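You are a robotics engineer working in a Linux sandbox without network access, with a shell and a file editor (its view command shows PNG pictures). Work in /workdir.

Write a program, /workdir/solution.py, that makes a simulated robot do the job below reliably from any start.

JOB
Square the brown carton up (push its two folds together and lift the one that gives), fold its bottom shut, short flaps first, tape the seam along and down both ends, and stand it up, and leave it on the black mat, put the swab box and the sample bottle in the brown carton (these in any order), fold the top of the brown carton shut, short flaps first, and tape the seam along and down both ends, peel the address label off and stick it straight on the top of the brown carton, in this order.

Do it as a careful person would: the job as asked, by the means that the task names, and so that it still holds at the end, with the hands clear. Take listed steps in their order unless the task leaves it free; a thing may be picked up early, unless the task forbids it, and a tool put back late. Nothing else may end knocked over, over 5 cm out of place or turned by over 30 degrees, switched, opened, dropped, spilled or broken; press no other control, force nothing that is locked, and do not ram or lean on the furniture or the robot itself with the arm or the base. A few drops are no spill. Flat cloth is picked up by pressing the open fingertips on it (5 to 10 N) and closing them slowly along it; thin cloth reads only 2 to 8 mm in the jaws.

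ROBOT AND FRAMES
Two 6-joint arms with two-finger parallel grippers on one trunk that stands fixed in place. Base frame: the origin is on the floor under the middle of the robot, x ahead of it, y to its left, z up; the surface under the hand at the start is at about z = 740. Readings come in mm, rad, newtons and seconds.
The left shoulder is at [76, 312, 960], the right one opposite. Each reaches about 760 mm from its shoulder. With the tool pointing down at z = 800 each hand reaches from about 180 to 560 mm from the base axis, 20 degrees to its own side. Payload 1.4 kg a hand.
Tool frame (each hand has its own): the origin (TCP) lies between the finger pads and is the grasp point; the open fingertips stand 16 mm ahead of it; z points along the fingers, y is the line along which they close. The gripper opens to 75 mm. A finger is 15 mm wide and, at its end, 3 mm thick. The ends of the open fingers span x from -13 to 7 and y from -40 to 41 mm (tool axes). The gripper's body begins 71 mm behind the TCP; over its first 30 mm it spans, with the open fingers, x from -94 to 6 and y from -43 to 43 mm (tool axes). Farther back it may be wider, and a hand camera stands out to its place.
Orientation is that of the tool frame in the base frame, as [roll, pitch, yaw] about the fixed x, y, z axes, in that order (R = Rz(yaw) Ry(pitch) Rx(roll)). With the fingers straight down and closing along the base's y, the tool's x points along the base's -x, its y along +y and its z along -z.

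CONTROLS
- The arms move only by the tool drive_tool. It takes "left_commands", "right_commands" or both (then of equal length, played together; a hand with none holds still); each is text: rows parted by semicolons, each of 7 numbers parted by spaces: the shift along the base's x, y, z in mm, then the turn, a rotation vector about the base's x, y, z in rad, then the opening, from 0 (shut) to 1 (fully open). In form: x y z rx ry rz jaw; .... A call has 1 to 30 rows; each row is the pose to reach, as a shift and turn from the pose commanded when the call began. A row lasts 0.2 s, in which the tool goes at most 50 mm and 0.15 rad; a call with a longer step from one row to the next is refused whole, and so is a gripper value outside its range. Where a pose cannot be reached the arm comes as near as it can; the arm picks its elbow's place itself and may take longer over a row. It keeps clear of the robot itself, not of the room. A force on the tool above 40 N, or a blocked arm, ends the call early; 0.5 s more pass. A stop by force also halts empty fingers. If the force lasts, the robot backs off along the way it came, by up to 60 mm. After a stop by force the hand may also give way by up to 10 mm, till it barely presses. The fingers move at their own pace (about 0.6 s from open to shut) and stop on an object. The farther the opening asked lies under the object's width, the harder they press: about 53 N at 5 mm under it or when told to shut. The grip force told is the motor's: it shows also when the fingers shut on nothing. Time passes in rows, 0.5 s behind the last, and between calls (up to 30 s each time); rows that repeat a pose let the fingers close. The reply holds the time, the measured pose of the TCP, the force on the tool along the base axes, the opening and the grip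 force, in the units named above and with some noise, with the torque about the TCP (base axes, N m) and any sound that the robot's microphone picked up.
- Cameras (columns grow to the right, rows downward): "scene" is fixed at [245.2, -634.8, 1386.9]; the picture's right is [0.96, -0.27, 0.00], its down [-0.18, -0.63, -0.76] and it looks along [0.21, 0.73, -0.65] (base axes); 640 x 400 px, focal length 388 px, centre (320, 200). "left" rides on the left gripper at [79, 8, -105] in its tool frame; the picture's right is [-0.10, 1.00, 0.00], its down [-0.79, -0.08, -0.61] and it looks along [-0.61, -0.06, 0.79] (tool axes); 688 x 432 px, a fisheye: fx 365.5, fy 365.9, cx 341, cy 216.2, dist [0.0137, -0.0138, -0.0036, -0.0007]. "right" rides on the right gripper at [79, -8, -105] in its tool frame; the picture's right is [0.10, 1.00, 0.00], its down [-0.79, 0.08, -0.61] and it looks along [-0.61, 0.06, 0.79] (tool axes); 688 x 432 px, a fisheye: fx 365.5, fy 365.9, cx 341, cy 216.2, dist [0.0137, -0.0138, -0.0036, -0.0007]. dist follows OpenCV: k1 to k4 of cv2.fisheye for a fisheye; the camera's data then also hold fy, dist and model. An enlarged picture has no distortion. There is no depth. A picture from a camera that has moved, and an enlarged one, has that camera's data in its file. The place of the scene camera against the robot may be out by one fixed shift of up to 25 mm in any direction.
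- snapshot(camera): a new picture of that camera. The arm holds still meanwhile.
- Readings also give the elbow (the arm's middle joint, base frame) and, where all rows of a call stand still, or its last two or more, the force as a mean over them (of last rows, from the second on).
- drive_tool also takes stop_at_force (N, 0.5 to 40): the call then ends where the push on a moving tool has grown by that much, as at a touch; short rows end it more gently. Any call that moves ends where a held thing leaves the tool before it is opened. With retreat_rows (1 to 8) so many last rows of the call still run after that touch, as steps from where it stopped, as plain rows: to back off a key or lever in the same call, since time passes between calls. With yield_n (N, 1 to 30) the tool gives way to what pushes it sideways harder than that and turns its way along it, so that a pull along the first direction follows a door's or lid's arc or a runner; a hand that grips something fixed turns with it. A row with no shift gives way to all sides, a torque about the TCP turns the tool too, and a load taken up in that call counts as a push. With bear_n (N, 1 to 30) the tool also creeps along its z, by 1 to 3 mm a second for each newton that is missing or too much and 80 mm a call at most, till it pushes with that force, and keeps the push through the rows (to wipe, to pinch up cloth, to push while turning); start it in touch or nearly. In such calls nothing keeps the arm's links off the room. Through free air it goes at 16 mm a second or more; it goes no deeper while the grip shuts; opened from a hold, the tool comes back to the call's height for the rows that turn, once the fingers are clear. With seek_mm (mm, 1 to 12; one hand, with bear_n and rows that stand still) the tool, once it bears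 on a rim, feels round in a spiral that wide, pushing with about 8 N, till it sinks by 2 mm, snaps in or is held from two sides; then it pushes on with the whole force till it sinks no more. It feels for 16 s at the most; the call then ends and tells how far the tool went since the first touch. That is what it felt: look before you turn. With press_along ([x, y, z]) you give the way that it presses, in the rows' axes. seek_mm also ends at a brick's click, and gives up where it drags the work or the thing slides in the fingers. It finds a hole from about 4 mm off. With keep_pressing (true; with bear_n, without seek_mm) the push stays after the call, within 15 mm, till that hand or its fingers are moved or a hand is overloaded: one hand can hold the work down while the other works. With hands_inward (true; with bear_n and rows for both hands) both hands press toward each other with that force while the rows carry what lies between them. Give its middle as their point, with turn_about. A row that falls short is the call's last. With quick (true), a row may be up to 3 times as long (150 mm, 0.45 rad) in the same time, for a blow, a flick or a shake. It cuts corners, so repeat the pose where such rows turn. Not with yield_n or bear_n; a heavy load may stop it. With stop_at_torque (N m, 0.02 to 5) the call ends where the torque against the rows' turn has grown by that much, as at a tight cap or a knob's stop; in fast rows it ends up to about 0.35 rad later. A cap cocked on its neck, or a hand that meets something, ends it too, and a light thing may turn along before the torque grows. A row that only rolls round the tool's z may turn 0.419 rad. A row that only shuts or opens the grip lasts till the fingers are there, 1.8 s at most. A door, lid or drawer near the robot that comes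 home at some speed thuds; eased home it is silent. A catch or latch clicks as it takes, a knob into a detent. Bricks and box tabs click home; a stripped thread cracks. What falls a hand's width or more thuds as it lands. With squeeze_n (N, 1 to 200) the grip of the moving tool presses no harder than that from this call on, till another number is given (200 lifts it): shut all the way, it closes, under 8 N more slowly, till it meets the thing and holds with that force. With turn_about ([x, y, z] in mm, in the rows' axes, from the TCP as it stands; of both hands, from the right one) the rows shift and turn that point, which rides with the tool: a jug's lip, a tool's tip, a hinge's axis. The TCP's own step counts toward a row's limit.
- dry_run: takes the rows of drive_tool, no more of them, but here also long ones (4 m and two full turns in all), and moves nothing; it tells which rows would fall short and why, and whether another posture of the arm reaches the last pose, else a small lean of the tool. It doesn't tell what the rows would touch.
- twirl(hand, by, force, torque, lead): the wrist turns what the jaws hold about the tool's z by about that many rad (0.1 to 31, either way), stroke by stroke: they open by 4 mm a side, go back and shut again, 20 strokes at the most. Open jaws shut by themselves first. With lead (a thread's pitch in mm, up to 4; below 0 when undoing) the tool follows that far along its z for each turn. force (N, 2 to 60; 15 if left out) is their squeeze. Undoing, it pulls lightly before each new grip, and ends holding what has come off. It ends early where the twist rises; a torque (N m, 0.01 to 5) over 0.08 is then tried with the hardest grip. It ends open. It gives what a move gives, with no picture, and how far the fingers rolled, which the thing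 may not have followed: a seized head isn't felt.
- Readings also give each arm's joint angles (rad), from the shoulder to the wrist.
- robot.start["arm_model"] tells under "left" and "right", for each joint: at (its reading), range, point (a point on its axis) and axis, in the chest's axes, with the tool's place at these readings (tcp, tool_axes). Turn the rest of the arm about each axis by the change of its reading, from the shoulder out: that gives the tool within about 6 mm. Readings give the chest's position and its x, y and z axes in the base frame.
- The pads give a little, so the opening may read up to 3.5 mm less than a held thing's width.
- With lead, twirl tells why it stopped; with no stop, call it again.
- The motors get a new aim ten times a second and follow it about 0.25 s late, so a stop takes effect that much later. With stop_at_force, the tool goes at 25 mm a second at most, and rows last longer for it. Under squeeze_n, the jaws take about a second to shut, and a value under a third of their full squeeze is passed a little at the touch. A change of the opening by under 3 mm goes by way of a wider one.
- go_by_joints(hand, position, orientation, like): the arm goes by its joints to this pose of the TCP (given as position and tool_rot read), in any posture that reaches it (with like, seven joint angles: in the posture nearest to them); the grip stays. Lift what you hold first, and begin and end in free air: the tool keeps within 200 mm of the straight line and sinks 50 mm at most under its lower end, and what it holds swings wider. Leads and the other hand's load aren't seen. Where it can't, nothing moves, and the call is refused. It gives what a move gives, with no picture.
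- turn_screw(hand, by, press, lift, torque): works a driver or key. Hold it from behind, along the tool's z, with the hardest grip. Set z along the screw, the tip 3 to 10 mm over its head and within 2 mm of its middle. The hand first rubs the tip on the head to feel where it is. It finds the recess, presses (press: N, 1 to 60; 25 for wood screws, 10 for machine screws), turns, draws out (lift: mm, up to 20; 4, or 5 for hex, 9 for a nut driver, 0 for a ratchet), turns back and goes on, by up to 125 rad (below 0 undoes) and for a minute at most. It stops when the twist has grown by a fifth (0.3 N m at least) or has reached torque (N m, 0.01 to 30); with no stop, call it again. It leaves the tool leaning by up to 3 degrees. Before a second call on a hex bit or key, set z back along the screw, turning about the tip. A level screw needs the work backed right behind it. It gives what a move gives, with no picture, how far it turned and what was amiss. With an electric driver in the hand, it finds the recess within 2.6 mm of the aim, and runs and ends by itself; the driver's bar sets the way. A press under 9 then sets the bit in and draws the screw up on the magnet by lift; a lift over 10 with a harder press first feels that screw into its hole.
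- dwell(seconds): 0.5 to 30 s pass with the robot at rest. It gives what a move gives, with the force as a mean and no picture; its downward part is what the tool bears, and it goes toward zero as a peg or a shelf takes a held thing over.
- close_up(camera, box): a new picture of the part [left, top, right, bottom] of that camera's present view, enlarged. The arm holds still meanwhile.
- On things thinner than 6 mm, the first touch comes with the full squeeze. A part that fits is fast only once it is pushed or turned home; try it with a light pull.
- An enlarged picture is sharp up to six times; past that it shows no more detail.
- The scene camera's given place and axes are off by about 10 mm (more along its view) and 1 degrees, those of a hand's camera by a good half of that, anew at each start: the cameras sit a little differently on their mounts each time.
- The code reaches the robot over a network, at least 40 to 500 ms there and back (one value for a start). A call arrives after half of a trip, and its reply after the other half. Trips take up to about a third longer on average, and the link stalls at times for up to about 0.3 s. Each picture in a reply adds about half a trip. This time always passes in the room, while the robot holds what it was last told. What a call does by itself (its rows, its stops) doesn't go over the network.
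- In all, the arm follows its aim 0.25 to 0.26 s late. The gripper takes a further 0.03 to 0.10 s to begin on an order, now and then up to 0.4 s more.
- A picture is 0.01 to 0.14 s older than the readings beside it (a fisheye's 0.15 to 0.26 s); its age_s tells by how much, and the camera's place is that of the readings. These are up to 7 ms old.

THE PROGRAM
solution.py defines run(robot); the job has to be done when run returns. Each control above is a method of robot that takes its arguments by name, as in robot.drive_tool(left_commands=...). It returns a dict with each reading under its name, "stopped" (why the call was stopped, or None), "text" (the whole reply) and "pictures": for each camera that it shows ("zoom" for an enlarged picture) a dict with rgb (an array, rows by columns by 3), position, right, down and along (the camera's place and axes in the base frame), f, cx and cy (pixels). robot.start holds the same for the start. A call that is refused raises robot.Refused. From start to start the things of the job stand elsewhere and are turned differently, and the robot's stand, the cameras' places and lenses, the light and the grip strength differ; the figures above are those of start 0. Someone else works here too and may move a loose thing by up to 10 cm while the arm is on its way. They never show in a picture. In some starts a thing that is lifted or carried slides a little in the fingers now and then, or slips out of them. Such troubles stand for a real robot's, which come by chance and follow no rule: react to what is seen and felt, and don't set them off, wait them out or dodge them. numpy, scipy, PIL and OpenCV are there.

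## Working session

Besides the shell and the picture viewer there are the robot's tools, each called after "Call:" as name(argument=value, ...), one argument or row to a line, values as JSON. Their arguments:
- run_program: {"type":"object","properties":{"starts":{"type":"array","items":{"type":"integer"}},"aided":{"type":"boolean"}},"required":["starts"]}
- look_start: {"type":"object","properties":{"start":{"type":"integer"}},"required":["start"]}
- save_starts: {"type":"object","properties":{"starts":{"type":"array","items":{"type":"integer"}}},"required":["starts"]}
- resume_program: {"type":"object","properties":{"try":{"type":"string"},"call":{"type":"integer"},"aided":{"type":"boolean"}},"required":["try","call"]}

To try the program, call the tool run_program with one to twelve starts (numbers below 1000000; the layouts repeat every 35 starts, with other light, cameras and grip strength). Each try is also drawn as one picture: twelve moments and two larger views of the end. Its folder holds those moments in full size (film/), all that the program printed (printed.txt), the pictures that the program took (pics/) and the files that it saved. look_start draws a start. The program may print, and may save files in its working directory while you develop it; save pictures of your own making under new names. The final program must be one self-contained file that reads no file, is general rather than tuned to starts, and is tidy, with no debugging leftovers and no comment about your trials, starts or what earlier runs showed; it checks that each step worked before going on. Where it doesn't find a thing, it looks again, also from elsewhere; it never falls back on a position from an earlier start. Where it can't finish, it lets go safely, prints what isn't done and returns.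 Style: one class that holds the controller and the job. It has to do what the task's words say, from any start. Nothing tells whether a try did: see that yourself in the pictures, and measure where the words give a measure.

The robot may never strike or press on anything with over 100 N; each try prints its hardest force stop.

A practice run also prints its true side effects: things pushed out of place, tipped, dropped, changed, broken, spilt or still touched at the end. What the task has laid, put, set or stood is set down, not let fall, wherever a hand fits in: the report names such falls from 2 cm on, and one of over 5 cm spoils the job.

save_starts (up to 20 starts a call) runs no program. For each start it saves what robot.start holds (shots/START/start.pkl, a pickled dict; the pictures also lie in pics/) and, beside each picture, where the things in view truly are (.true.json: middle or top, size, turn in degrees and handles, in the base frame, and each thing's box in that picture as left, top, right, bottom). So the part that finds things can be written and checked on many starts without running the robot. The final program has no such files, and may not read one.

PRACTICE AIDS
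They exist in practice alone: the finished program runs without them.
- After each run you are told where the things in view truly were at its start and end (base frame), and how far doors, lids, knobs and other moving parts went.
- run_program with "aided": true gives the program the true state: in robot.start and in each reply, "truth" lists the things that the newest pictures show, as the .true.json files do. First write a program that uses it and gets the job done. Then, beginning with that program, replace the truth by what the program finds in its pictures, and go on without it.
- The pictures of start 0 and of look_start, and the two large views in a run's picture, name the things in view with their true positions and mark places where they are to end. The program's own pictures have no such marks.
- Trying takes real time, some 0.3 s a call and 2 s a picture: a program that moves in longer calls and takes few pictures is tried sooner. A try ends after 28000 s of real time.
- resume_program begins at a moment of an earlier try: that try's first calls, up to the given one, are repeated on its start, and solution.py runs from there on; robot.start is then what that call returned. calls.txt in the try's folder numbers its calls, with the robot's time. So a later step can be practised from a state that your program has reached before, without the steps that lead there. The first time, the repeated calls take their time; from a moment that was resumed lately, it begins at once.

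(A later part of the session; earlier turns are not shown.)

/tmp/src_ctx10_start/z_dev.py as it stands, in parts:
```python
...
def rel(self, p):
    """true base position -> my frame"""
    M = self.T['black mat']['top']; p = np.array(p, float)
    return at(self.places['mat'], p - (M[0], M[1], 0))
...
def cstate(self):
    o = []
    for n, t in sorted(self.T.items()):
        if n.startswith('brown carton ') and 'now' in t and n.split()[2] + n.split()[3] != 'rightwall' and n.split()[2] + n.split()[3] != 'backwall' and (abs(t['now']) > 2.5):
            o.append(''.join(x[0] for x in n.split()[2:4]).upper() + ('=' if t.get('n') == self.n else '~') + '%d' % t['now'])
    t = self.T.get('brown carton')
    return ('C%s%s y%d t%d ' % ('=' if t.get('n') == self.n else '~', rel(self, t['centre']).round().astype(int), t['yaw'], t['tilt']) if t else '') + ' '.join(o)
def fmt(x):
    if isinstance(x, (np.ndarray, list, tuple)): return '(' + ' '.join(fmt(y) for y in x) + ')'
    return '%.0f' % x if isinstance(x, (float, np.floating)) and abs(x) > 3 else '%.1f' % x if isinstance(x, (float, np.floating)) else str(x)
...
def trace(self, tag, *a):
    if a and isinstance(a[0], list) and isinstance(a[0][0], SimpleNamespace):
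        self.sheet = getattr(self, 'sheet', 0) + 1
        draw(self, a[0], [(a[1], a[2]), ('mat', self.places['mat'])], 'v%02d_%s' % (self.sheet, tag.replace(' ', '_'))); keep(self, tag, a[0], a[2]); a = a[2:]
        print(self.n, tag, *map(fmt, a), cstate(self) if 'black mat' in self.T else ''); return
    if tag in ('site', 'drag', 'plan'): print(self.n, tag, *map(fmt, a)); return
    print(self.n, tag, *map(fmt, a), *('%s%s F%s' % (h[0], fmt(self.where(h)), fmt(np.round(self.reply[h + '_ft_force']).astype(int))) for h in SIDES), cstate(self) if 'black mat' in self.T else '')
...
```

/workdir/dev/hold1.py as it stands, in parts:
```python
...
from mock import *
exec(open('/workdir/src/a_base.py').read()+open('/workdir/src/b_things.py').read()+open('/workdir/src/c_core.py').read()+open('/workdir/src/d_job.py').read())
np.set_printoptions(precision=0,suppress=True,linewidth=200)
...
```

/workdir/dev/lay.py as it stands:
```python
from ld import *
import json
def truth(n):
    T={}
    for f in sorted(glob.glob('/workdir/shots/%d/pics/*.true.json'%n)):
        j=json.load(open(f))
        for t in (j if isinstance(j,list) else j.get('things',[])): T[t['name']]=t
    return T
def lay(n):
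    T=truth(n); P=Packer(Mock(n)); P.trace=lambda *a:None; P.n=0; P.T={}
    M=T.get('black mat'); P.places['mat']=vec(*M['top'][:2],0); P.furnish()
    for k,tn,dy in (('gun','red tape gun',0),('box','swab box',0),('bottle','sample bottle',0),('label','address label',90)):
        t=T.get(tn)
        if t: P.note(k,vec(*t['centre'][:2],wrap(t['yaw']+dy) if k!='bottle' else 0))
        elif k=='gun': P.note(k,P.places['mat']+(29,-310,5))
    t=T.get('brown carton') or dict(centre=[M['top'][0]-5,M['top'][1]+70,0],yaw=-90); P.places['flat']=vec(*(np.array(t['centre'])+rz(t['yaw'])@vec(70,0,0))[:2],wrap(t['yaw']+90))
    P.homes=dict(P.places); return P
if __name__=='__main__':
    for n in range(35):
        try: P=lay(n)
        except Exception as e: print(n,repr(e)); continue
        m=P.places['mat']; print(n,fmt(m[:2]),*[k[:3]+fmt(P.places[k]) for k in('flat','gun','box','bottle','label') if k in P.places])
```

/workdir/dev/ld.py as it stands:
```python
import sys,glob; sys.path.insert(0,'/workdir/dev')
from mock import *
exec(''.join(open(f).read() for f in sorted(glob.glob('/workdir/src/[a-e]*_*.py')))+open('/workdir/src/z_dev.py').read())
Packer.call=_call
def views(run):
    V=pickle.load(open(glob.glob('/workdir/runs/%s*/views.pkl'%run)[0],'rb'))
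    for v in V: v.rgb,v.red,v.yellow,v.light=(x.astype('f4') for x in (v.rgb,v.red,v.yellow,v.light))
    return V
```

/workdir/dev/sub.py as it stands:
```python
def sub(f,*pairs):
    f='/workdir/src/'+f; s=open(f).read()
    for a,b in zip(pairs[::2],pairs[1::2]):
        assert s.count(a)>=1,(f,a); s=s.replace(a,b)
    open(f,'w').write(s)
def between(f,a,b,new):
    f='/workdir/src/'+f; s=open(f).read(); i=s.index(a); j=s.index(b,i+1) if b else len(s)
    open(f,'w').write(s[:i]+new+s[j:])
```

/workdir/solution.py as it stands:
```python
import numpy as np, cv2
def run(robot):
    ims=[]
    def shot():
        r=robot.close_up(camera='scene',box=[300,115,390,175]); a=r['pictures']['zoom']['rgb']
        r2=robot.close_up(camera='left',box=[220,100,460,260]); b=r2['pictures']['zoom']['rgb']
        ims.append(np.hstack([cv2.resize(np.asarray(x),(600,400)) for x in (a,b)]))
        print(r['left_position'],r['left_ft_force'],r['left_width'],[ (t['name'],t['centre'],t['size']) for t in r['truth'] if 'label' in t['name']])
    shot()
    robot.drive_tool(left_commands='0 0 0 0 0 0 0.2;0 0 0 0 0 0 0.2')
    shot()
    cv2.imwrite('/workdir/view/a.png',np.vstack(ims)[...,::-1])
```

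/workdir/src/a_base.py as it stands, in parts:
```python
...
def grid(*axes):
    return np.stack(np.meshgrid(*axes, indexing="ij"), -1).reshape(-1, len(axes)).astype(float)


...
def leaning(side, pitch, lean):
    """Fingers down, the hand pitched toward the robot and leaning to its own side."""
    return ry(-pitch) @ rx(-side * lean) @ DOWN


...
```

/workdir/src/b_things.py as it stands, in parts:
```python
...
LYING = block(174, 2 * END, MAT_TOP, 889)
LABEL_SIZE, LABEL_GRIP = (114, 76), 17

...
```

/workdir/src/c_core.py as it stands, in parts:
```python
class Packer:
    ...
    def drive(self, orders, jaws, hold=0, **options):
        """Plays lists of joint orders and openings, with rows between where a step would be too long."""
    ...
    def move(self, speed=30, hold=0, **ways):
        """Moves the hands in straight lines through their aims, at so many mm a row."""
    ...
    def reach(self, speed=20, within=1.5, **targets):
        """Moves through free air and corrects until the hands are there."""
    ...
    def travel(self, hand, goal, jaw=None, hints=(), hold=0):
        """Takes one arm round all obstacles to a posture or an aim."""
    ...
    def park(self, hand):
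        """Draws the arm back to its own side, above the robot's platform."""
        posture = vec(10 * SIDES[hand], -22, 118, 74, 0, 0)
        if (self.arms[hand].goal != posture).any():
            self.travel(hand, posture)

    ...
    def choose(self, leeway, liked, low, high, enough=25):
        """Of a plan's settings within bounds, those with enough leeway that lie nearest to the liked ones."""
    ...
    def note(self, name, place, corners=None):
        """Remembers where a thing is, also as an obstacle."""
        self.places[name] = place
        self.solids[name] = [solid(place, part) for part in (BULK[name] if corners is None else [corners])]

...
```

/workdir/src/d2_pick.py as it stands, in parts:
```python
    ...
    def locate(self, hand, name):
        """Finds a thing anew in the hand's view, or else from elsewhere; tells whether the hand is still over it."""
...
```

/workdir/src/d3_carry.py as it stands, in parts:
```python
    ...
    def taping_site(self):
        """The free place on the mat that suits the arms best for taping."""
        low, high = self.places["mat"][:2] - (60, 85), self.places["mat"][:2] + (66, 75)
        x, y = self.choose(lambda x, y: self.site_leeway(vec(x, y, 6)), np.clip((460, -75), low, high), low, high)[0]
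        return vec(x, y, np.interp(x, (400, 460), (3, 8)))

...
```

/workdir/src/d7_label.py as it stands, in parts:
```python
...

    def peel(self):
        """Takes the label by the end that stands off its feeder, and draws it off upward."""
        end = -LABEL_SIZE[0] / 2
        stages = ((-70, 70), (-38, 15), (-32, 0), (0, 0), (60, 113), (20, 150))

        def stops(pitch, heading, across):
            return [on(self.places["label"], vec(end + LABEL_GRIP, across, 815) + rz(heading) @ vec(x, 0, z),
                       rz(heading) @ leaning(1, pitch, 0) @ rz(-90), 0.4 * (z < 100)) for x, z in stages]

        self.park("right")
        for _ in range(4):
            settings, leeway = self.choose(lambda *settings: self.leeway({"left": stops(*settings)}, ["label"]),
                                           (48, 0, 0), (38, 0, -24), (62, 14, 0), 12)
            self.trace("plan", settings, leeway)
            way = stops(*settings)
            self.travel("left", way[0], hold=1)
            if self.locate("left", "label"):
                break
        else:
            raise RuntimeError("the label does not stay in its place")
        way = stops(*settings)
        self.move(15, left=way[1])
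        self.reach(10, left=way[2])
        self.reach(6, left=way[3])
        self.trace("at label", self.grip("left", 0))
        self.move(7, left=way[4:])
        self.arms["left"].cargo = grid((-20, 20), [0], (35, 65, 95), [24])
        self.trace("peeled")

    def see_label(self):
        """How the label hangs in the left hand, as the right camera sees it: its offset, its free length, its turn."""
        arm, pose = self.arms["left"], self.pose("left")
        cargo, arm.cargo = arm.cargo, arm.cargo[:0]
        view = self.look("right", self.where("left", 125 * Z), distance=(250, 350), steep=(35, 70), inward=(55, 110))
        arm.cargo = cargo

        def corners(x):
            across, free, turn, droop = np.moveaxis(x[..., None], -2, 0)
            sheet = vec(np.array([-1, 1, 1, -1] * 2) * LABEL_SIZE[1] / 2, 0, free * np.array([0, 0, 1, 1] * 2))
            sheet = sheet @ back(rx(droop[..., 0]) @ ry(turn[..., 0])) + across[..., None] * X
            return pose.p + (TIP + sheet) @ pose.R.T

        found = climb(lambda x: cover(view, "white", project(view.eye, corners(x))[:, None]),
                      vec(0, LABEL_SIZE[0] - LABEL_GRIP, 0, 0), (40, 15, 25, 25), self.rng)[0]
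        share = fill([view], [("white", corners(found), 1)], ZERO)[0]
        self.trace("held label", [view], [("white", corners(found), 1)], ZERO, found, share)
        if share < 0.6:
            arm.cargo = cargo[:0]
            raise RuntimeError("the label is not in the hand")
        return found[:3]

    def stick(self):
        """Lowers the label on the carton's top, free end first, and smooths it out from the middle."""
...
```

Call:
resume_program(
  try="076_start3",
  call=396,
  aided=true,
)

```text
start 3: the program crashed; ended at 848 s after 2 calls; force stops 0; side effects: none; picture: runs/077_start3/film.png
truly, at the start (base frame, mm): brown carton middle [380.0, 70.0, 744.0], turned -90.0 degrees; black mat top [385.0, 0.0, 742.0], turned -90.0 degrees; swab box middle [307.0, 259.0, 760.0], turned 50.0 degrees; brown carton inside top [335.0, 70.0, 815.0], turned -90.0 degrees; sample bottle middle [425.0, 329.0, 777.0], turned 29.0 degrees; address label middle [540.0, 275.0, 815.0], turned -90.0 degrees; brown carton back bottom flap middle [294.0, -70.0, 753.0], turned to 0.0 degrees (shut 90.0, open 0.0); brown carton front bottom flap middle [294.0, 70.0, 744.0], turned to 0.0 degrees (shut 90.0, open 0.0); brown carton right bottom flap middle [298.0, -100.0, 746.0], turned to -0.0 degrees (shut 90.0, open 0.0); brown carton left bottom flap middle [298.0, 100.0, 750.0], turned to 0.0 degrees (shut 90.0, open 0.0); brown carton back wall middle [380.0, -70.0, 753.0], turned to 178.0 degrees (shut 90.0, open 0.0); brown carton right wall middle [380.0, -100.0, 746.0], turned to 2.0 degrees (shut 90.0, open 0.0); brown carton left wall middle [380.0, 100.0, 750.0], turned to 2.0 degrees (shut 90.0, open 0.0); brown carton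 back top flap middle [466.0, -70.0, 753.0], turned to 0.0 degrees (shut 90.0, open 0.0); brown carton left top flap middle [462.0, 100.0, 750.0], turned to 0.0 degrees (shut 90.0, open 0.0); brown carton right top flap middle [462.0, -100.0, 746.0], turned to -0.0 degrees (shut 90.0, open 0.0)
truly, at the end (base frame, mm): brown carton middle [504.0, -64.0, 794.0], turned -87.0 degrees; black mat top [385.0, 0.0, 742.0], turned -90.0 degrees; address label middle [540.0, 275.0, 815.0], turned -90.0 degrees; label feeder middle [566.0, 275.0, 777.0], turned -90.0 degrees; brown carton left wall middle [426.0, 31.0, 794.0], turned to 87.2 degrees (shut 90.0, open 0.0); red tape gun middle [295.0, -230.0, 771.0], turned -71.0 degrees; brown carton left top flap middle [430.0, -5.0, 841.0], turned to 90.2 degrees (shut 90.0, open 0.0); green tea towel middle [358.0, -476.0, 757.0]; brown carton right top flap middle [434.0, -137.0, 841.0], turned to 90.1 degrees (shut 90.0, open 0.0); brown carton right wall middle [438.0, -173.0, 794.0], turned to 87.2 degrees (shut 90.0, open 0.0); brown carton front top flap middle [468.0, -66.0, 845.0], turned to 90.2 degrees (shut 90.0, open 0.0); brown carton back top flap middle [396.0, -76.0, 845.0], turned to 90.4 degrees (shut 90.0, open 0.0); brown carton back wall middle [361.0, -78.0, 794.0], turned to 92.8 degrees (shut 90.0, open 0.0); dinner plate middle [660.0, 593.0, 746.0], turned 2.0 degrees; dinner plate middle [660.0, 593.0, 740.0], turned 21.0 degrees; dinner plate middle [660.0, 593.0, 734.0], turned -23.0 degrees
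truly, parts that move: brown carton back bottom flap turns from 90 (shut) to 0 (open) degrees: 0 at the start, 0 to 0 on the way, 0 at the end; brown carton front bottom flap turns from 90 (shut) to 0 (open) degrees: 0 at the start, 0 to 0 on the way, 0 at the end; brown carton right bottom flap turns from 90 (shut) to 0 (open) degrees: -0 at the start, -0 to -0 on the way, -0 at the end; brown carton left bottom flap turns from 90 (shut) to 0 (open) degrees: 0 at the start, 0 to 0 on the way, 0 at the end; brown carton back wall turns from 90 (shut) to 0 (open) degrees: 178 at the start, 92.8 to 178 on the way, 92.8 at the end; brown carton right wall turns from 90 (shut) to 0 (open) degrees: 2 at the start, 2 to 87.2 on the way, 87.2 at the end; brown carton left wall turns from 90 (shut) to 0 (open) degrees: 2 at the start, 2 to 87.2 on the way, 87.2 at the end; brown carton back top flap turns from 90 (shut) to 0 (open) degrees: 0 at the start, 0 to 90.4 on the way, 90.4 at the end
Traceback (most recent call last):
  File "solution.py", line 9, in run
    shot()
    ~~~~^^
  File "solution.py", line 8, in shot
    print(r['left_position'],r['left_ft_force'],r['left_width'],[ (t['name'],t['centre'],t['size']) for t in r['truth'] if 'label' in t['name']])
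          ~^^^^^^^^^^^^^^^^^
KeyError: 'left_position'
```

```bash
cd /workdir && cat runs/077*/printed.txt | cut -c1-400 | tail; ls -la view/a.png
```

```text
  File "<frozen runpy>", line 88, in _run_code
  File "solution.py", line 9, in run
    shot()
    ~~~~^^
  File "solution.py", line 8, in shot
    print(r['left_position'],r['left_ft_force'],r['left_width'],[ (t['name'],t['centre'],t['size']) for t in r['truth'] if 'label' in t['name']])
          ~^^^^^^^^^^^^^^^^^
KeyError: 'left_position'
-rw-r--r-- 1 agent agent 494586 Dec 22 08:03 view/a.png
```

```bash
cd /workdir && sed -i "s/print(r\['left_position'\],r\['left_ft_force'\],r\['left_width'\],/print(/; s/^    shot()$/    shot()/; s/    robot.drive_tool(\(.*\))/    r=robot.drive_tool(\1); print(r['left_position'],r['left_ft_force'],r['left_width'])/" solution.py && sed -i "s/^    ims=\[\]/    ims=[]; r=robot.start; print(r['left_position'],r['left_ft_force'],r['left_width'])/" solution.py
```

```text
(no output)
```

Call:
resume_program(
  try="076_start3",
  call=396,
  aided=true,
)

```text
start 3: the program ran to its end; ended at 850 s after 5 calls; force stops 0; side effects: lab label is still touched; picture: runs/078_start3/film.png
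truly, at the start (base frame, mm): brown carton middle [380.0, 70.0, 744.0], turned -90.0 degrees; black mat top [385.0, 0.0, 742.0], turned -90.0 degrees; swab box middle [307.0, 259.0, 760.0], turned 50.0 degrees; brown carton inside top [335.0, 70.0, 815.0], turned -90.0 degrees; sample bottle middle [425.0, 329.0, 777.0], turned 29.0 degrees; address label middle [540.0, 275.0, 815.0], turned -90.0 degrees; brown carton back bottom flap middle [294.0, -70.0, 753.0], turned to 0.0 degrees (shut 90.0, open 0.0); brown carton front bottom flap middle [294.0, 70.0, 744.0], turned to 0.0 degrees (shut 90.0, open 0.0); brown carton right bottom flap middle [298.0, -100.0, 746.0], turned to -0.0 degrees (shut 90.0, open 0.0); brown carton left bottom flap middle [298.0, 100.0, 750.0], turned to 0.0 degrees (shut 90.0, open 0.0); brown carton back wall middle [380.0, -70.0, 753.0], turned to 178.0 degrees (shut 90.0, open 0.0); brown carton right wall middle [380.0, -100.0, 746.0], turned to 2.0 degrees (shut 90.0, open 0.0); brown carton left wall middle [380.0, 100.0, 750.0], turned to 2.0 degrees (shut 90.0, open 0.0); brown carton back top flap middle [466.0, -70.0, 753.0], turned to 0.0 degrees (shut 90.0, open 0.0); brown carton left top flap middle [462.0, 100.0, 750.0], turned to 0.0 degrees (shut 90.0, open 0.0); brown carton right top flap middle [462.0, -100.0, 746.0], turned to -0.0 degrees (shut 90.0, open 0.0)
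truly, at the end (base frame, mm): brown carton middle [504.0, -64.0, 794.0], turned -87.0 degrees; black mat top [385.0, 0.0, 742.0], turned -90.0 degrees; address label middle [540.0, 275.0, 815.0], turned -90.0 degrees; label feeder middle [566.0, 275.0, 777.0], turned -90.0 degrees; red tape gun middle [295.0, -230.0, 771.0], turned -71.0 degrees; green tea towel middle [358.0, -476.0, 757.0]; brown carton right top flap middle [434.0, -137.0, 841.0], turned to 90.1 degrees (shut 90.0, open 0.0); brown carton right wall middle [438.0, -173.0, 794.0], turned to 87.2 degrees (shut 90.0, open 0.0); brown carton front top flap middle [468.0, -66.0, 845.0], turned to 90.2 degrees (shut 90.0, open 0.0); brown carton back top flap middle [396.0, -76.0, 845.0], turned to 90.4 degrees (shut 90.0, open 0.0); brown carton back wall middle [361.0, -78.0, 794.0], turned to 92.8 degrees (shut 90.0, open 0.0); dinner plate middle [660.0, 593.0, 746.0], turned 2.0 degrees; dinner plate middle [660.0, 593.0, 740.0], turned 21.0 degrees; dinner plate middle [660.0, 593.0, 734.0], turned -23.0 degrees; carton leaflet middle [779.0, 0.0, 873.0], turned -90.0 degrees; red cloth middle [327.0, -662.0, 757.0]
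truly, parts that move: brown carton back bottom flap turns from 90 (shut) to 0 (open) degrees: 0 at the start, 0 to 0 on the way, 0 at the end; brown carton front bottom flap turns from 90 (shut) to 0 (open) degrees: 0 at the start, 0 to 0 on the way, 0 at the end; brown carton right bottom flap turns from 90 (shut) to 0 (open) degrees: -0 at the start, -0 to -0 on the way, -0 at the end; brown carton left bottom flap turns from 90 (shut) to 0 (open) degrees: 0 at the start, 0 to 0 on the way, 0 at the end; brown carton back wall turns from 90 (shut) to 0 (open) degrees: 178 at the start, 92.8 to 178 on the way, 92.8 at the end; brown carton right wall turns from 90 (shut) to 0 (open) degrees: 2 at the start, 2 to 87.2 on the way, 87.2 at the end; brown carton left wall turns from 90 (shut) to 0 (open) degrees: 2 at the start, 2 to 87.2 on the way, 87.2 at the end; brown carton back top flap turns from 90 (shut) to 0 (open) degrees: 0 at the start, 0 to 90.4 on the way, 90.4 at the end
[491.7, 272.2, 818.4] [-1.2, 0.3, 1.7] 30.2
[('address label', [540.0, 275.0, 815.0], [76.0, 114.0, 0.0]), ('label feeder', [566.0, 275.0, 777.0], [120.0, 118.0, 75.0])]
[488.7, 272.1, 815.7] [-2.3, -0.5, -0.1] 15.3
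[('address label', [540.0, 275.0, 815.0], [76.0, 114.0, 0.0]), ('label feeder', [566.0, 275.0, 777.0], [120.0, 118.0, 75.0])]
```

```bash
cd /workdir && cat runs/078*/printed.txt | cut -c1-300 | tail -5
```

```text
[491.7, 272.2, 818.4] [-1.2, 0.3, 1.7] 30.2
[('address label', [540.0, 275.0, 815.0], [76.0, 114.0, 0.0]), ('label feeder', [566.0, 275.0, 777.0], [120.0, 118.0, 75.0])]
[488.7, 272.1, 815.7] [-2.3, -0.5, -0.1] 15.3
[('address label', [540.0, 275.0, 815.0], [76.0, 114.0, 0.0]), ('label feeder', [566.0, 275.0, 777.0], [120.0, 118.0, 75.0])]
```

View /workdir/view/a.png

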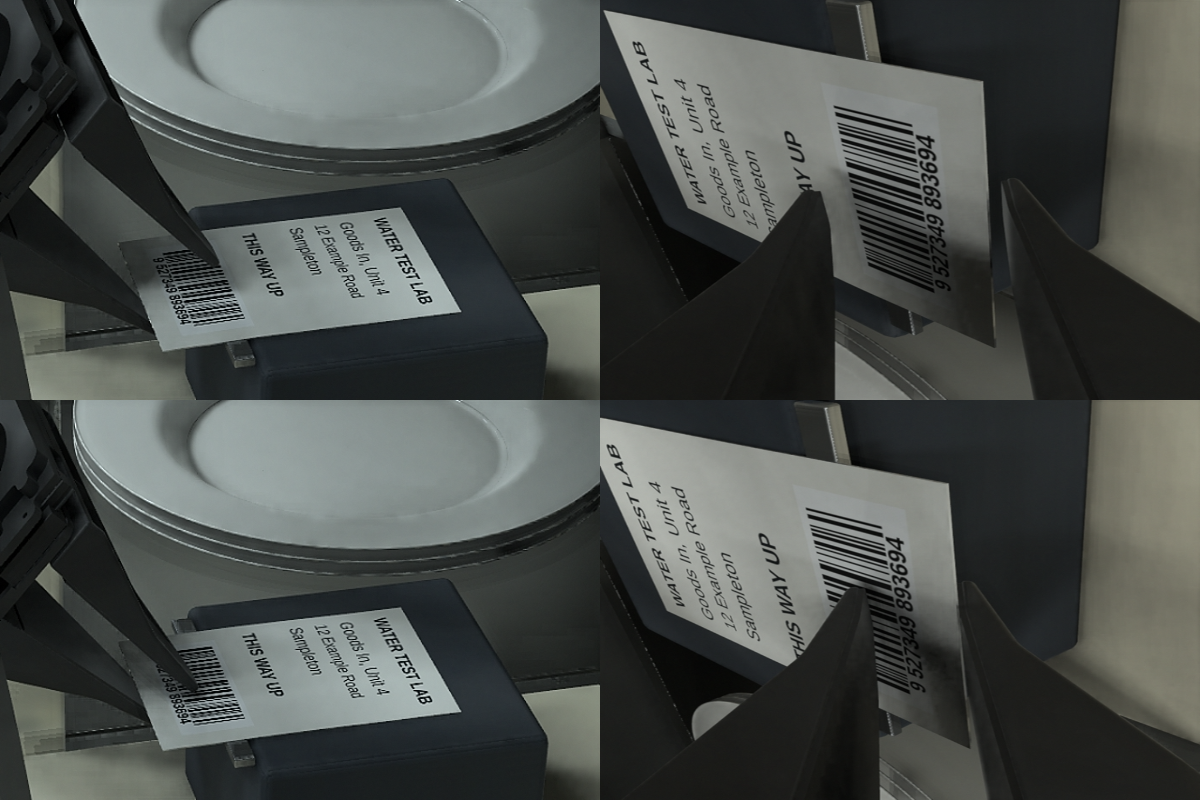

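```bash
cd /workdir && python3 - <<'E'
import sys; sys.path.insert(0,'dev')
from sub import *
between('d7_label.py','    def peel(self','    def see_label','''    def peel(self):
        """Takes the label by the end that stands off its feeder, and draws it off upward.

        The shut fingers point at the feeder's edge, so that the label bends up there and is not kinked.
        """
        def stops(pitch, heading, across):
            x, z = -10 * sin(pitch), 10 * cos(pitch) + 2
            stages = ((-80, 70, 0.4), (-45, 15, 0.4), (-38, 0, 0.4), (x - 1, 1, 0.4), (x, z, 0.15), (x, z, 0),
                      (52, 113, 0), (15, 150, 0))
            return [on(self.places["label"], vec(FEEDER_EDGE, across, 815) + rz(heading) @ vec(x, 0, z),
                       rz(heading) @ leaning(1, pitch, 0) @ rz(-90), jaw) for x, z, jaw in stages]

        self.park("right")
        for _ in range(4):
            settings, leeway = self.choose(lambda *settings: self.leeway({"left": stops(*settings)}, ["label"]),
                                           (58, 0, 0), (38, 0, -24), (66, 14, 0), 12)
            self.trace("plan", settings, leeway)
            self.travel("left", stops(*settings)[0], hold=1)
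            if self.locate("left", "label"):
                break
        else:
            raise RuntimeError("the label does not stay in its place")
        way = stops(*settings)
        self.move(15, left=way[1])
        self.reach(10, left=way[2])
        self.reach(6, left=way[3])
        self.trace("at label")
        self.move(2, 1, left=way[4])
        self.trace("half")
        self.drive({"left": [self.arms["left"].ordered] * 4}, {"left": [0.1, 0.05, 0.02, 0]}, 4, squeeze_n=200)
        self.trace("shut")
        self.move(7, left=way[6:])
        self.arms["left"].cargo = grid((-20, 20), [0], (35, 65, 95), [24])
        self.trace("peeled")

''')
sub('b_things.py','LABEL_SIZE, LABEL_GRIP = (114, 76), 17','LABEL_SIZE, FEEDER_EDGE = (114, 76), -33')
sub('d7_label.py','vec(0, LABEL_SIZE[0] - LABEL_GRIP, 0, 0)','vec(0, 100, 0, 0)')
sub('z_dev.py',"""    t = self.T.get('brown carton')
""","""    t = self.T.get('address label')
    if t and t.get('n') == self.n and 'gun' in self.places and self.n > 300 and len(self.arms['left'].cargo) + (abs(t['centre'][2] - 815) > 1): o = ['L', fmt(rel(self, t['centre'])), 'y%d t%d' % (t['yaw'], t['tilt']), fmt(t['foot_top_z'])]
    t = self.T.get('brown carton')
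""")
E
./res 075_start3 15
```

```text
075_start3 call 384
2047 solution.py
```

Call:
resume_program(
  try="075_start3",
  call=384,
  aided=true,
)

```text
start 3: the program ran to its end; ended at 836 s after 5 calls; force stops 0; side effects: none; picture: runs/079_start3/film.png
truly, at the start (base frame, mm): brown carton middle [380.0, 70.0, 744.0], turned -90.0 degrees; black mat top [385.0, 0.0, 742.0], turned -90.0 degrees; swab box middle [307.0, 259.0, 760.0], turned 50.0 degrees; brown carton inside top [335.0, 70.0, 815.0], turned -90.0 degrees; sample bottle middle [425.0, 329.0, 777.0], turned 29.0 degrees; address label middle [540.0, 275.0, 815.0], turned -90.0 degrees; brown carton back bottom flap middle [294.0, -70.0, 753.0], turned to 0.0 degrees (shut 90.0, open 0.0); brown carton front bottom flap middle [294.0, 70.0, 744.0], turned to 0.0 degrees (shut 90.0, open 0.0); brown carton right bottom flap middle [298.0, -100.0, 746.0], turned to -0.0 degrees (shut 90.0, open 0.0); brown carton left bottom flap middle [298.0, 100.0, 750.0], turned to 0.0 degrees (shut 90.0, open 0.0); brown carton back wall middle [380.0, -70.0, 753.0], turned to 178.0 degrees (shut 90.0, open 0.0); brown carton right wall middle [380.0, -100.0, 746.0], turned to 2.0 degrees (shut 90.0, open 0.0); brown carton left wall middle [380.0, 100.0, 750.0], turned to 2.0 degrees (shut 90.0, open 0.0); brown carton back top flap middle [466.0, -70.0, 753.0], turned to 0.0 degrees (shut 90.0, open 0.0); brown carton left top flap middle [462.0, 100.0, 750.0], turned to 0.0 degrees (shut 90.0, open 0.0); brown carton right top flap middle [462.0, -100.0, 746.0], turned to -0.0 degrees (shut 90.0, open 0.0)
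truly, at the end (base frame, mm): brown carton middle [504.0, -64.0, 794.0], turned -87.0 degrees; black mat top [385.0, 0.0, 742.0], turned -90.0 degrees; address label middle [540.0, 275.0, 815.0], turned -90.0 degrees; brown carton left top flap middle [430.0, -5.0, 841.0], turned to 90.2 degrees (shut 90.0, open 0.0); brown carton left wall middle [426.0, 31.0, 794.0], turned to 87.2 degrees (shut 90.0, open 0.0); brown carton front top flap middle [468.0, -66.0, 845.0], turned to 90.2 degrees (shut 90.0, open 0.0); brown carton back top flap middle [396.0, -76.0, 845.0], turned to 90.4 degrees (shut 90.0, open 0.0); red tape gun middle [295.0, -230.0, 771.0], turned -71.0 degrees; label feeder middle [566.0, 275.0, 777.0], turned -90.0 degrees; brown carton back wall middle [361.0, -78.0, 794.0], turned to 92.8 degrees (shut 90.0, open 0.0); brown carton right top flap middle [434.0, -137.0, 841.0], turned to 90.1 degrees (shut 90.0, open 0.0); green tea towel middle [358.0, -476.0, 757.0]; brown carton right wall middle [438.0, -173.0, 794.0], turned to 87.2 degrees (shut 90.0, open 0.0); carton leaflet middle [779.0, 0.0, 873.0], turned -90.0 degrees; red cloth middle [327.0, -662.0, 757.0]
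truly, parts that move: brown carton back bottom flap turns from 90 (shut) to 0 (open) degrees: 0 at the start, 0 to 0 on the way, 0 at the end; brown carton front bottom flap turns from 90 (shut) to 0 (open) degrees: 0 at the start, 0 to 0 on the way, 0 at the end; brown carton right bottom flap turns from 90 (shut) to 0 (open) degrees: -0 at the start, -0 to -0 on the way, -0 at the end; brown carton left bottom flap turns from 90 (shut) to 0 (open) degrees: 0 at the start, 0 to 0 on the way, 0 at the end; brown carton back wall turns from 90 (shut) to 0 (open) degrees: 178 at the start, 92.8 to 178 on the way, 92.8 at the end; brown carton right wall turns from 90 (shut) to 0 (open) degrees: 2 at the start, 2 to 87.2 on the way, 87.2 at the end; brown carton left wall turns from 90 (shut) to 0 (open) degrees: 2 at the start, 2 to 87.2 on the way, 87.2 at the end; brown carton back top flap turns from 90 (shut) to 0 (open) degrees: 0 at the start, 0 to 90.4 on the way, 90.4 at the end
```

```bash
cd /workdir && N=90 W=170 ./logs; ls runs/079* | tr '\n' ' '
```

```text
== 079_start3
DONE 15 leave the carton on the mat call 384 time 827.4
388 see (441 -73 2.7) 0 (497) (0.9 0.8) C=[513 -65 794] y-87 BT=90 FT=90 LT=90 LW=87 RT=90
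    return np.minimum(leeway(*inside.T), enough) - 12 * cost
                      ~~~~~~^^^^^^^^^^^
  File "solution.py", line 1809, in <lambda>
    settings, leeway = self.choose(lambda *settings: self.leeway({"left": stops(*settings)}, ["label"]),
                                                                          ~~~~~^^^^^^^^^^^
  File "solution.py", line 1804, in stops
    return [on(self.places["label"], vec(FEEDER_EDGE, across, 815) + rz(heading) @ vec(x, 0, z),
                                                                     ~~~~~~~~~~~~^~~~~~~~~~~~~~
ValueError: matmul: Input operand 1 has a mismatch in its core dimension 0, with gufunc signature (n?,k),(k,m?)->(n?,m?) (size 501 is different from 3)
calls 389 cpu 1 time 835.8
calls.txt film film.png k30_see.pkl log.txt pics printed.txt solution.py step15.pkl v30_see.jpg 
```

```bash
cd /workdir && cat dev/mock.py | head -40; python3 - <<'E'
import sys; sys.path.insert(0,'dev')
from sub import *
sub('d7_label.py','vec(FEEDER_EDGE, across, 815) + rz(heading) @ vec(x, 0, z),','at(vec(FEEDER_EDGE, across, heading), vec(x, 0, 815 + z)),')
E
cat > dev/q6.py <<'E'
from lay import *
for n in (1,4,6,10,11,12,17,18,20,25,26,27,31,3):
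    P=lay(n); P.solids.pop('box',0); P.solids.pop('bottle',0); site=P.taping_site(); P.note('carton',site,SHUT)
    P.trace=lambda t,*a: t=='plan' and print(n,fmt(a),end=' '); P.locate=lambda *a:True; P.see_label=lambda:(-10,100,5)
    try: P.peel(); P.stick(); print('ok')
    except RuntimeError as e: print(e)
E
cd dev; python3 q6.py
```

```text
"""kinematic stand-in for the robot: perfect moves, start picture for every snapshot"""
import sys,pickle; sys.path.insert(0,'/workdir')
import numpy as np
from scipy.spatial.transform import Rotation as Rot
class Mock:
    def __init__(s,n):
        s.start=pickle.load(open('/workdir/shots/%d/start.pkl'%n,'rb')); s.r=dict(s.start); s.t=0
    def drive_tool(s,**k):
        for h in('left','right'):
            if h+'_commands' in k:
                rows=np.array([[float(x) for x in r.split()] for r in k[h+'_commands'].split(';')]); assert len(rows)<=30
                a=np.vstack([np.zeros(7),rows]); assert np.linalg.norm(np.diff(a[:,:3],axis=0),axis=1).max()<=50
                R=Rot.from_rotvec(a[:,3:6]); assert (R[1:]*R[:-1].inv()).magnitude().max()<=.15
                s.r[h+'_position']=list(np.array(s.r[h+'_position'])+rows[-1,:3])
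                s.r[h+'_tool_rot']=list((R[-1]*Rot.from_euler('xyz',s.r[h+'_tool_rot'])).as_euler('xyz')); s.r[h+'_width']=75*rows[-1,6]; n=len(rows)
        s.t+=n*.2+.7; s.r['time']=s.t; s.r['text']=''; return dict(s.r)
    def snapshot(s,camera): return dict(s.r,text='')
    def dwell(s,seconds): return dict(s.r,text='')
1 ((58 5 -12) 12) ok
4 ((66 0.0 0.0) 4) ok
6 ((58 2.0 -16) 12) ok
10 ((59 1.4 -18) 12) ok
11 ((60 5 -16) 12) ok
12 ((59 7 -18) 12) ok
17 ((61 10 -23) 7) ok
18 ((58 1.7 0.0) 12) ok
20 ((60 8 -13) 12) ok
25 ((59 4 -12) 12) ok
26 ((55 0.9 -13) 12) ok
27 ((54 2.7 -13) 12) ok
31 ((58 0.0 0.0) 16) ok
3 ((58 0.1 -4) 12) ok
```

```bash
cd /workdir && ./res 075_start3 15
```

```text
075_start3 call 384
2047 solution.py
```

Call:
resume_program(
  try="075_start3",
  call=384,
  aided=true,
)

```text
start 3: the program ran to its end; ended at 936 s after 48 calls; force stops 0; side effects: none; picture: runs/080_start3/film.png
truly, at the start (base frame, mm): brown carton middle [380.0, 70.0, 744.0], turned -90.0 degrees; black mat top [385.0, 0.0, 742.0], turned -90.0 degrees; swab box middle [307.0, 259.0, 760.0], turned 50.0 degrees; brown carton inside top [335.0, 70.0, 815.0], turned -90.0 degrees; sample bottle middle [425.0, 329.0, 777.0], turned 29.0 degrees; address label middle [540.0, 275.0, 815.0], turned -90.0 degrees; brown carton back bottom flap middle [294.0, -70.0, 753.0], turned to 0.0 degrees (shut 90.0, open 0.0); brown carton front bottom flap middle [294.0, 70.0, 744.0], turned to 0.0 degrees (shut 90.0, open 0.0); brown carton right bottom flap middle [298.0, -100.0, 746.0], turned to -0.0 degrees (shut 90.0, open 0.0); brown carton left bottom flap middle [298.0, 100.0, 750.0], turned to 0.0 degrees (shut 90.0, open 0.0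); brown carton back wall middle [380.0, -70.0, 753.0], turned to 178.0 degrees (shut 90.0, open 0.0); brown carton right wall middle [380.0, -100.0, 746.0], turned to 2.0 degrees (shut 90.0, open 0.0); brown carton left wall middle [380.0, 100.0, 750.0], turned to 2.0 degrees (shut 90.0, open 0.0); brown carton back top flap middle [466.0, -70.0, 753.0], turned to 0.0 degrees (shut 90.0, open 0.0); brown carton left top flap middle [462.0, 100.0, 750.0], turned to 0.0 degrees (shut 90.0, open 0.0); brown carton right top flap middle [462.0, -100.0, 746.0], turned to -0.0 degrees (shut 90.0, open 0.0)
truly, at the end (base frame, mm): brown carton middle [503.0, -64.0, 794.0], turned -87.0 degrees; black mat top [385.0, 0.0, 742.0], turned -90.0 degrees; address label middle [431.0, -76.0, 847.0], turned -177.0 degrees; brown carton right top flap middle [434.0, -137.0, 841.0], turned to 90.0 degrees (shut 90.0, open 0.0); brown carton right wall middle [437.0, -173.0, 794.0], turned to 87.2 degrees (shut 90.0, open 0.0); red tape gun middle [417.0, -292.0, 769.0], turned 11.0 degrees; brown carton back top flap middle [396.0, -76.0, 845.0], turned to 90.3 degrees (shut 90.0, open 0.0); brown carton front top flap middle [468.0, -66.0, 845.0], turned to 90.2 degrees (shut 90.0, open 0.0); brown carton back wall middle [360.0, -78.0, 794.0], turned to 92.8 degrees (shut 90.0, open 0.0); brown carton left top flap middle [430.0, -5.0, 841.0], turned to 90.0 degrees (shut 90.0, open 0.0); brown carton left wall middle [426.0, 31.0, 794.0], turned to 87.2 degrees (shut 90.0, open 0.0); green tea towel middle [358.0, -476.0, 757.0]; label feeder middle [566.0, 275.0, 777.0], turned -90.0 degrees; blue cloth middle [484.0, -639.0, 757.0]
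truly, parts that move: brown carton back bottom flap turns from 90 (shut) to 0 (open) degrees: 0 at the start, 0 to 0 on the way, 0 at the end; brown carton front bottom flap turns from 90 (shut) to 0 (open) degrees: 0 at the start, 0 to 0 on the way, 0 at the end; brown carton right bottom flap turns from 90 (shut) to 0 (open) degrees: -0 at the start, -0 to -0 on the way, -0 at the end; brown carton left bottom flap turns from 90 (shut) to 0 (open) degrees: 0 at the start, 0 to 0 on the way, 0 at the end; brown carton back wall turns from 90 (shut) to 0 (open) degrees: 178 at the start, 92.8 to 178 on the way, 92.8 at the end; brown carton right wall turns from 90 (shut) to 0 (open) degrees: 2 at the start, 2 to 87.2 on the way, 87.2 at the end; brown carton left wall turns from 90 (shut) to 0 (open) degrees: 2 at the start, 2 to 87.2 on the way, 87.2 at the end; brown carton back top flap turns from 90 (shut) to 0 (open) degrees: 0 at the start, 0 to 90.4 on the way, 90.3 at the end
```

```bash
cd /workdir && N=90 W=190 ./logs | sed -E 's/ [BFLR]T[=~]90//g; s/ LW=87//'; ls runs/080* | tr '\n' ' '
```

```text
== 080_start3
DONE 15 leave the carton on the mat call 384 time 827.4
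388 see (442 -73 2.8) 0 (497) (0.9 0.8) C=[512 -65 794] y-87
389 plan (58 0.3 -5) 12
391 locate label (551 278 0.4) (1.4 4 0.2) 0.7 1.0 C=[512 -65 794] y-87
391 locate label (551 278 0.5) (1.4 4 0.2) 0.7 1.0 C=[512 -65 794] y-87
394 at label l(508 272 817) F(-1 0 1) r(235 -335 981) F(1 1 1) C=[512 -65 794] y-87
395 half l(511 273 822) F(-1 -1 -1) r(235 -335 981) F(-1 1 0) C=[512 -65 794] y-87 L (550 274 821) y-90 t0 (815 827)
396 shut l(513 273 826) F(1 0 0) r(235 -335 981) F(0 -1 0) C=[512 -65 794] y-87 L (552 274 825) y-90 t0 (815 835)
397 peeled l(535 273 965) F(2 -1 0) r(235 -335 981) F(0 0 0) C=[512 -65 794] y-87 L (562 274 935) y-90 t45 (897 973)
402 held label (0.0 0.0 0.0) (-4 96 0.6 -13) 1.0 C=[512 -65 794] y-87 L (445 -93 919) y-177 t41 (884 955)
404 label over l(438 -60 926) F(0 -1 1) r(446 -150 917) F(1 -1 -1) C=[512 -65 794] y-87 L (440 -91 898) y-177 t42 (863 933)
405 label down l(436 -38 857) F(0 0 2) r(446 -150 917) F(1 0 0) C=[512 -65 794] y-87 L (439 -80 856) y-177 t1 (846 865)
409 label free l(433 37 881) F(0 -2 -1) r(444 -102 848) F(1 -1 11) C=[512 -65 794] y-87 L (439 -77 849) y-177 t0 (846 852)
413 label wiped l(438 -13 892) F(-1 1 -1) r(445 -131 892) F(0 1 -2) C=[511 -65 794] y-87 L (439 -77 847) y-177 t0 (846 847)
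DONE 16 stick the label on call 413 time 900.8
416 locate gun (304 -233 -70) (2.0 1.6 0.4) 0.9 0.8 C=[511 -65 794] y-87 L (439 -77 847) y-177 t0 (846 847)
418 locate gun (306 -230 -69) (1.7 2.4 0.8) 1.0 0.8 C=[511 -65 794] y-87 L (439 -77 847) y-177 t0 (846 847)
420 grip gun 22 l(237 335 982) F(0 0 0) r(262 -165 749) F(0 -1 0) C=[511 -65 794] y-87 L (439 -77 847) y-177 t0 (846 847)
427 put gun (422 -294 12) l(237 335 982) F(1 0 0) r(352 -326 820) F(3 -1 -2) C=[511 -65 794] y-87 L (439 -77 847) y-177 t0 (846 847)
428 locate gun (429 -290 13) (6 4 0.7) 0.9 0.9 C=[511 -65 794] y-87 L (439 -77 847) y-177 t0 (846 847)
DONE 17 put the tape gun back call 428 time 927.4
432 see (440 -69 3) 0 (291) (0.8 0.8) C=[512 -65 794] y-87 L (440 -77 847) y-177 t0 (846 847)
432 label (439 -77 2.8) (-1.2 -7 -0.3) (0.9 1.0) C=[512 -65 794] y-87 L (440 -77 847) y-177 t0 (846 847)
DONE 18 check the label call 432 time 935.3
calls 432 cpu 4 time 935.3
calls.txt film film.png k30_see.pkl k31_locate_label.pkl k32_locate_label.pkl k33_held_label.pkl k34_locate_gun.pkl k35_locate_gun.pkl k36_locate_gun.pkl k37_see.pkl k38_label.pkl log.txt pics printed.txt solution.py step15.pkl step16.pkl step17.pkl step18.pkl v30_see.jpg v31_locate_label.jpg v32_locate_label.jpg v33_held_label.jpg v34_locate_gun.jpg v35_locate_gun.jpg v36_locate_gun.jpg v37_see.jpg v38_label.jpg 
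```

```bash
cd /workdir
python3 -c "
import cv2,numpy as np
a=cv2.imread('runs/080_start3/film.png'); print(a.shape); h=a.shape[0]
b=a[int(h*.6):]; c=cv2.imread('runs/080_start3/v38_label.jpg'); c=cv2.resize(c,(b.shape[1],int(c.shape[0]*b.shape[1]/c.shape[1])))
o=np.vstack([b,c]); cv2.imwrite('view/a.png',cv2.resize(o,None,fx=1300/o.shape[1],fy=1300/o.shape[1],interpolation=cv2.INTER_AREA))"
```

```text
(1000, 1280, 3)
```

View /workdir/view/a.png

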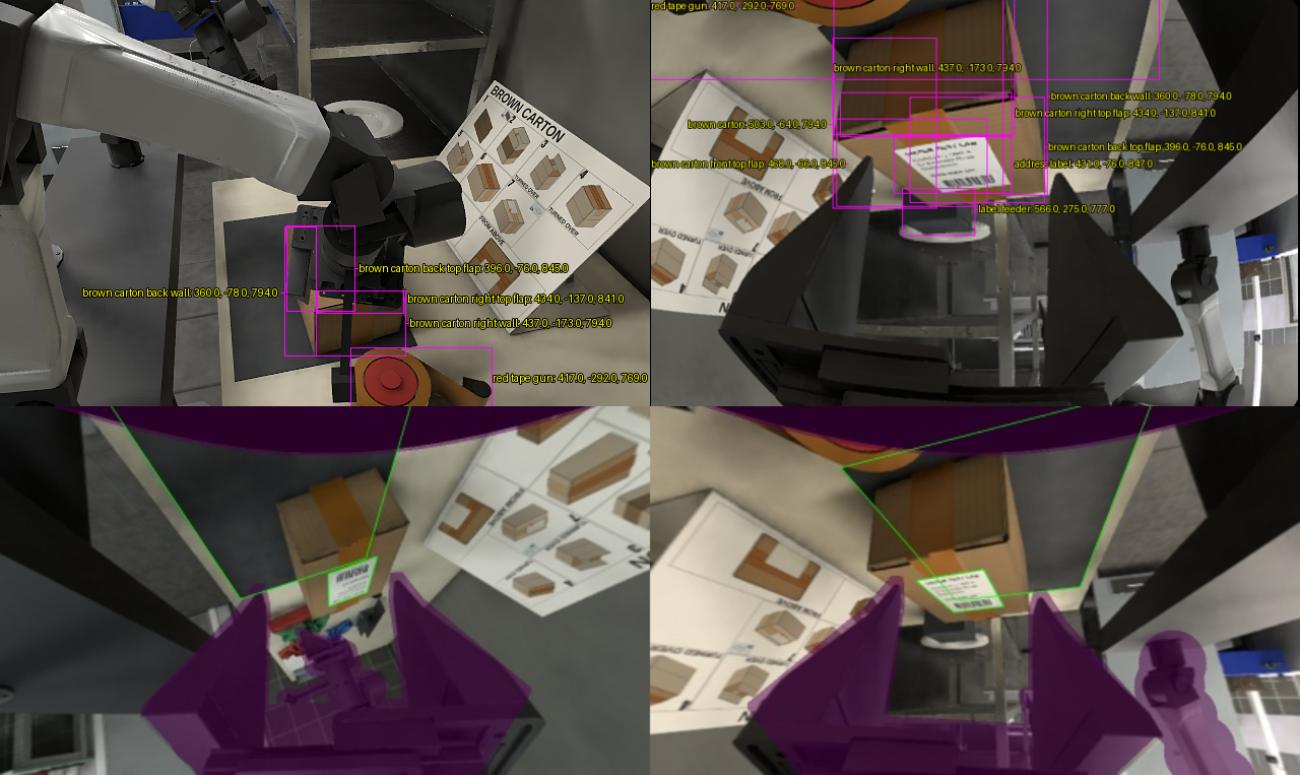

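```bash
cd /workdir && cat > solution.py <<'E'
import numpy as np, cv2
def run(robot):
    r=robot.close_up(camera='scene',box=[410,65,600,335]); a=np.asarray(r['pictures']['zoom']['rgb']); print(a.shape)
    ims=[np.asarray(robot.close_up(camera='scene',box=b)['pictures']['zoom']['rgb']) for b in ([420,70,595,180],[405,160,580,270])]
    cv2.imwrite('/workdir/view/a.png',np.vstack([cv2.resize(x,(900,566)) for x in ims])[...,::-1])
E
ls view | head -30; grep -il leaflet dev/*.py | head
```

```text
a.jpg
a.png
cal_050.pkl
scene0.png
scene1.png
scene2.png
dev/t1.py
```

Call:
resume_program(
  try="076_start3",
  call=396,
)

```text
start 3: the program ran to its end; ended at 849 s after 3 calls; force stops 0; side effects: none; picture: runs/081_start3/film.png
truly, at the start (base frame, mm): brown carton middle [380.0, 70.0, 744.0], turned -90.0 degrees; black mat top [385.0, 0.0, 742.0], turned -90.0 degrees; swab box middle [307.0, 259.0, 760.0], turned 50.0 degrees; brown carton inside top [335.0, 70.0, 815.0], turned -90.0 degrees; sample bottle middle [425.0, 329.0, 777.0], turned 29.0 degrees; address label middle [540.0, 275.0, 815.0], turned -90.0 degrees; brown carton back bottom flap middle [294.0, -70.0, 753.0], turned to 0.0 degrees (shut 90.0, open 0.0); brown carton front bottom flap middle [294.0, 70.0, 744.0], turned to 0.0 degrees (shut 90.0, open 0.0); brown carton right bottom flap middle [298.0, -100.0, 746.0], turned to -0.0 degrees (shut 90.0, open 0.0); brown carton left bottom flap middle [298.0, 100.0, 750.0], turned to 0.0 degrees (shut 90.0, open 0.0); brown carton back wall middle [380.0, -70.0, 753.0], turned to 178.0 degrees (shut 90.0, open 0.0); brown carton right wall middle [380.0, -100.0, 746.0], turned to 2.0 degrees (shut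 90.0, open 0.0); brown carton left wall middle [380.0, 100.0, 750.0], turned to 2.0 degrees (shut 90.0, open 0.0); brown carton back top flap middle [466.0, -70.0, 753.0], turned to 0.0 degrees (shut 90.0, open 0.0); brown carton left top flap middle [462.0, 100.0, 750.0], turned to 0.0 degrees (shut 90.0, open 0.0); brown carton right top flap middle [462.0, -100.0, 746.0], turned to -0.0 degrees (shut 90.0, open 0.0)
truly, at the end (base frame, mm): brown carton middle [504.0, -64.0, 794.0], turned -87.0 degrees; black mat top [385.0, 0.0, 742.0], turned -90.0 degrees; address label middle [540.0, 275.0, 815.0], turned -90.0 degrees; label feeder middle [566.0, 275.0, 777.0], turned -90.0 degrees; brown carton left wall middle [426.0, 31.0, 794.0], turned to 87.2 degrees (shut 90.0, open 0.0); red tape gun middle [295.0, -230.0, 771.0], turned -71.0 degrees; green tea towel middle [358.0, -476.0, 757.0]; brown carton right top flap middle [434.0, -137.0, 841.0], turned to 90.1 degrees (shut 90.0, open 0.0); brown carton right wall middle [438.0, -173.0, 794.0], turned to 87.2 degrees (shut 90.0, open 0.0); brown carton front top flap middle [468.0, -66.0, 845.0], turned to 90.2 degrees (shut 90.0, open 0.0); brown carton back top flap middle [396.0, -76.0, 845.0], turned to 90.4 degrees (shut 90.0, open 0.0); brown carton back wall middle [361.0, -78.0, 794.0], turned to 92.8 degrees (shut 90.0, open 0.0); dinner plate middle [660.0, 593.0, 746.0], turned 2.0 degrees; dinner plate middle [660.0, 593.0, 740.0], turned 21.0 degrees; dinner plate middle [660.0, 593.0, 734.0], turned -23.0 degrees; carton leaflet middle [779.0, 0.0, 873.0], turned -90.0 degrees
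truly, parts that move: brown carton back bottom flap turns from 90 (shut) to 0 (open) degrees: 0 at the start, 0 to 0 on the way, 0 at the end; brown carton front bottom flap turns from 90 (shut) to 0 (open) degrees: 0 at the start, 0 to 0 on the way, 0 at the end; brown carton right bottom flap turns from 90 (shut) to 0 (open) degrees: -0 at the start, -0 to -0 on the way, -0 at the end; brown carton left bottom flap turns from 90 (shut) to 0 (open) degrees: 0 at the start, 0 to 0 on the way, 0 at the end; brown carton back wall turns from 90 (shut) to 0 (open) degrees: 178 at the start, 92.8 to 178 on the way, 92.8 at the end; brown carton right wall turns from 90 (shut) to 0 (open) degrees: 2 at the start, 2 to 87.2 on the way, 87.2 at the end; brown carton left wall turns from 90 (shut) to 0 (open) degrees: 2 at the start, 2 to 87.2 on the way, 87.2 at the end; brown carton back top flap turns from 90 (shut) to 0 (open) degrees: 0 at the start, 0 to 90.4 on the way, 90.4 at the end
(400, 640, 3)
```

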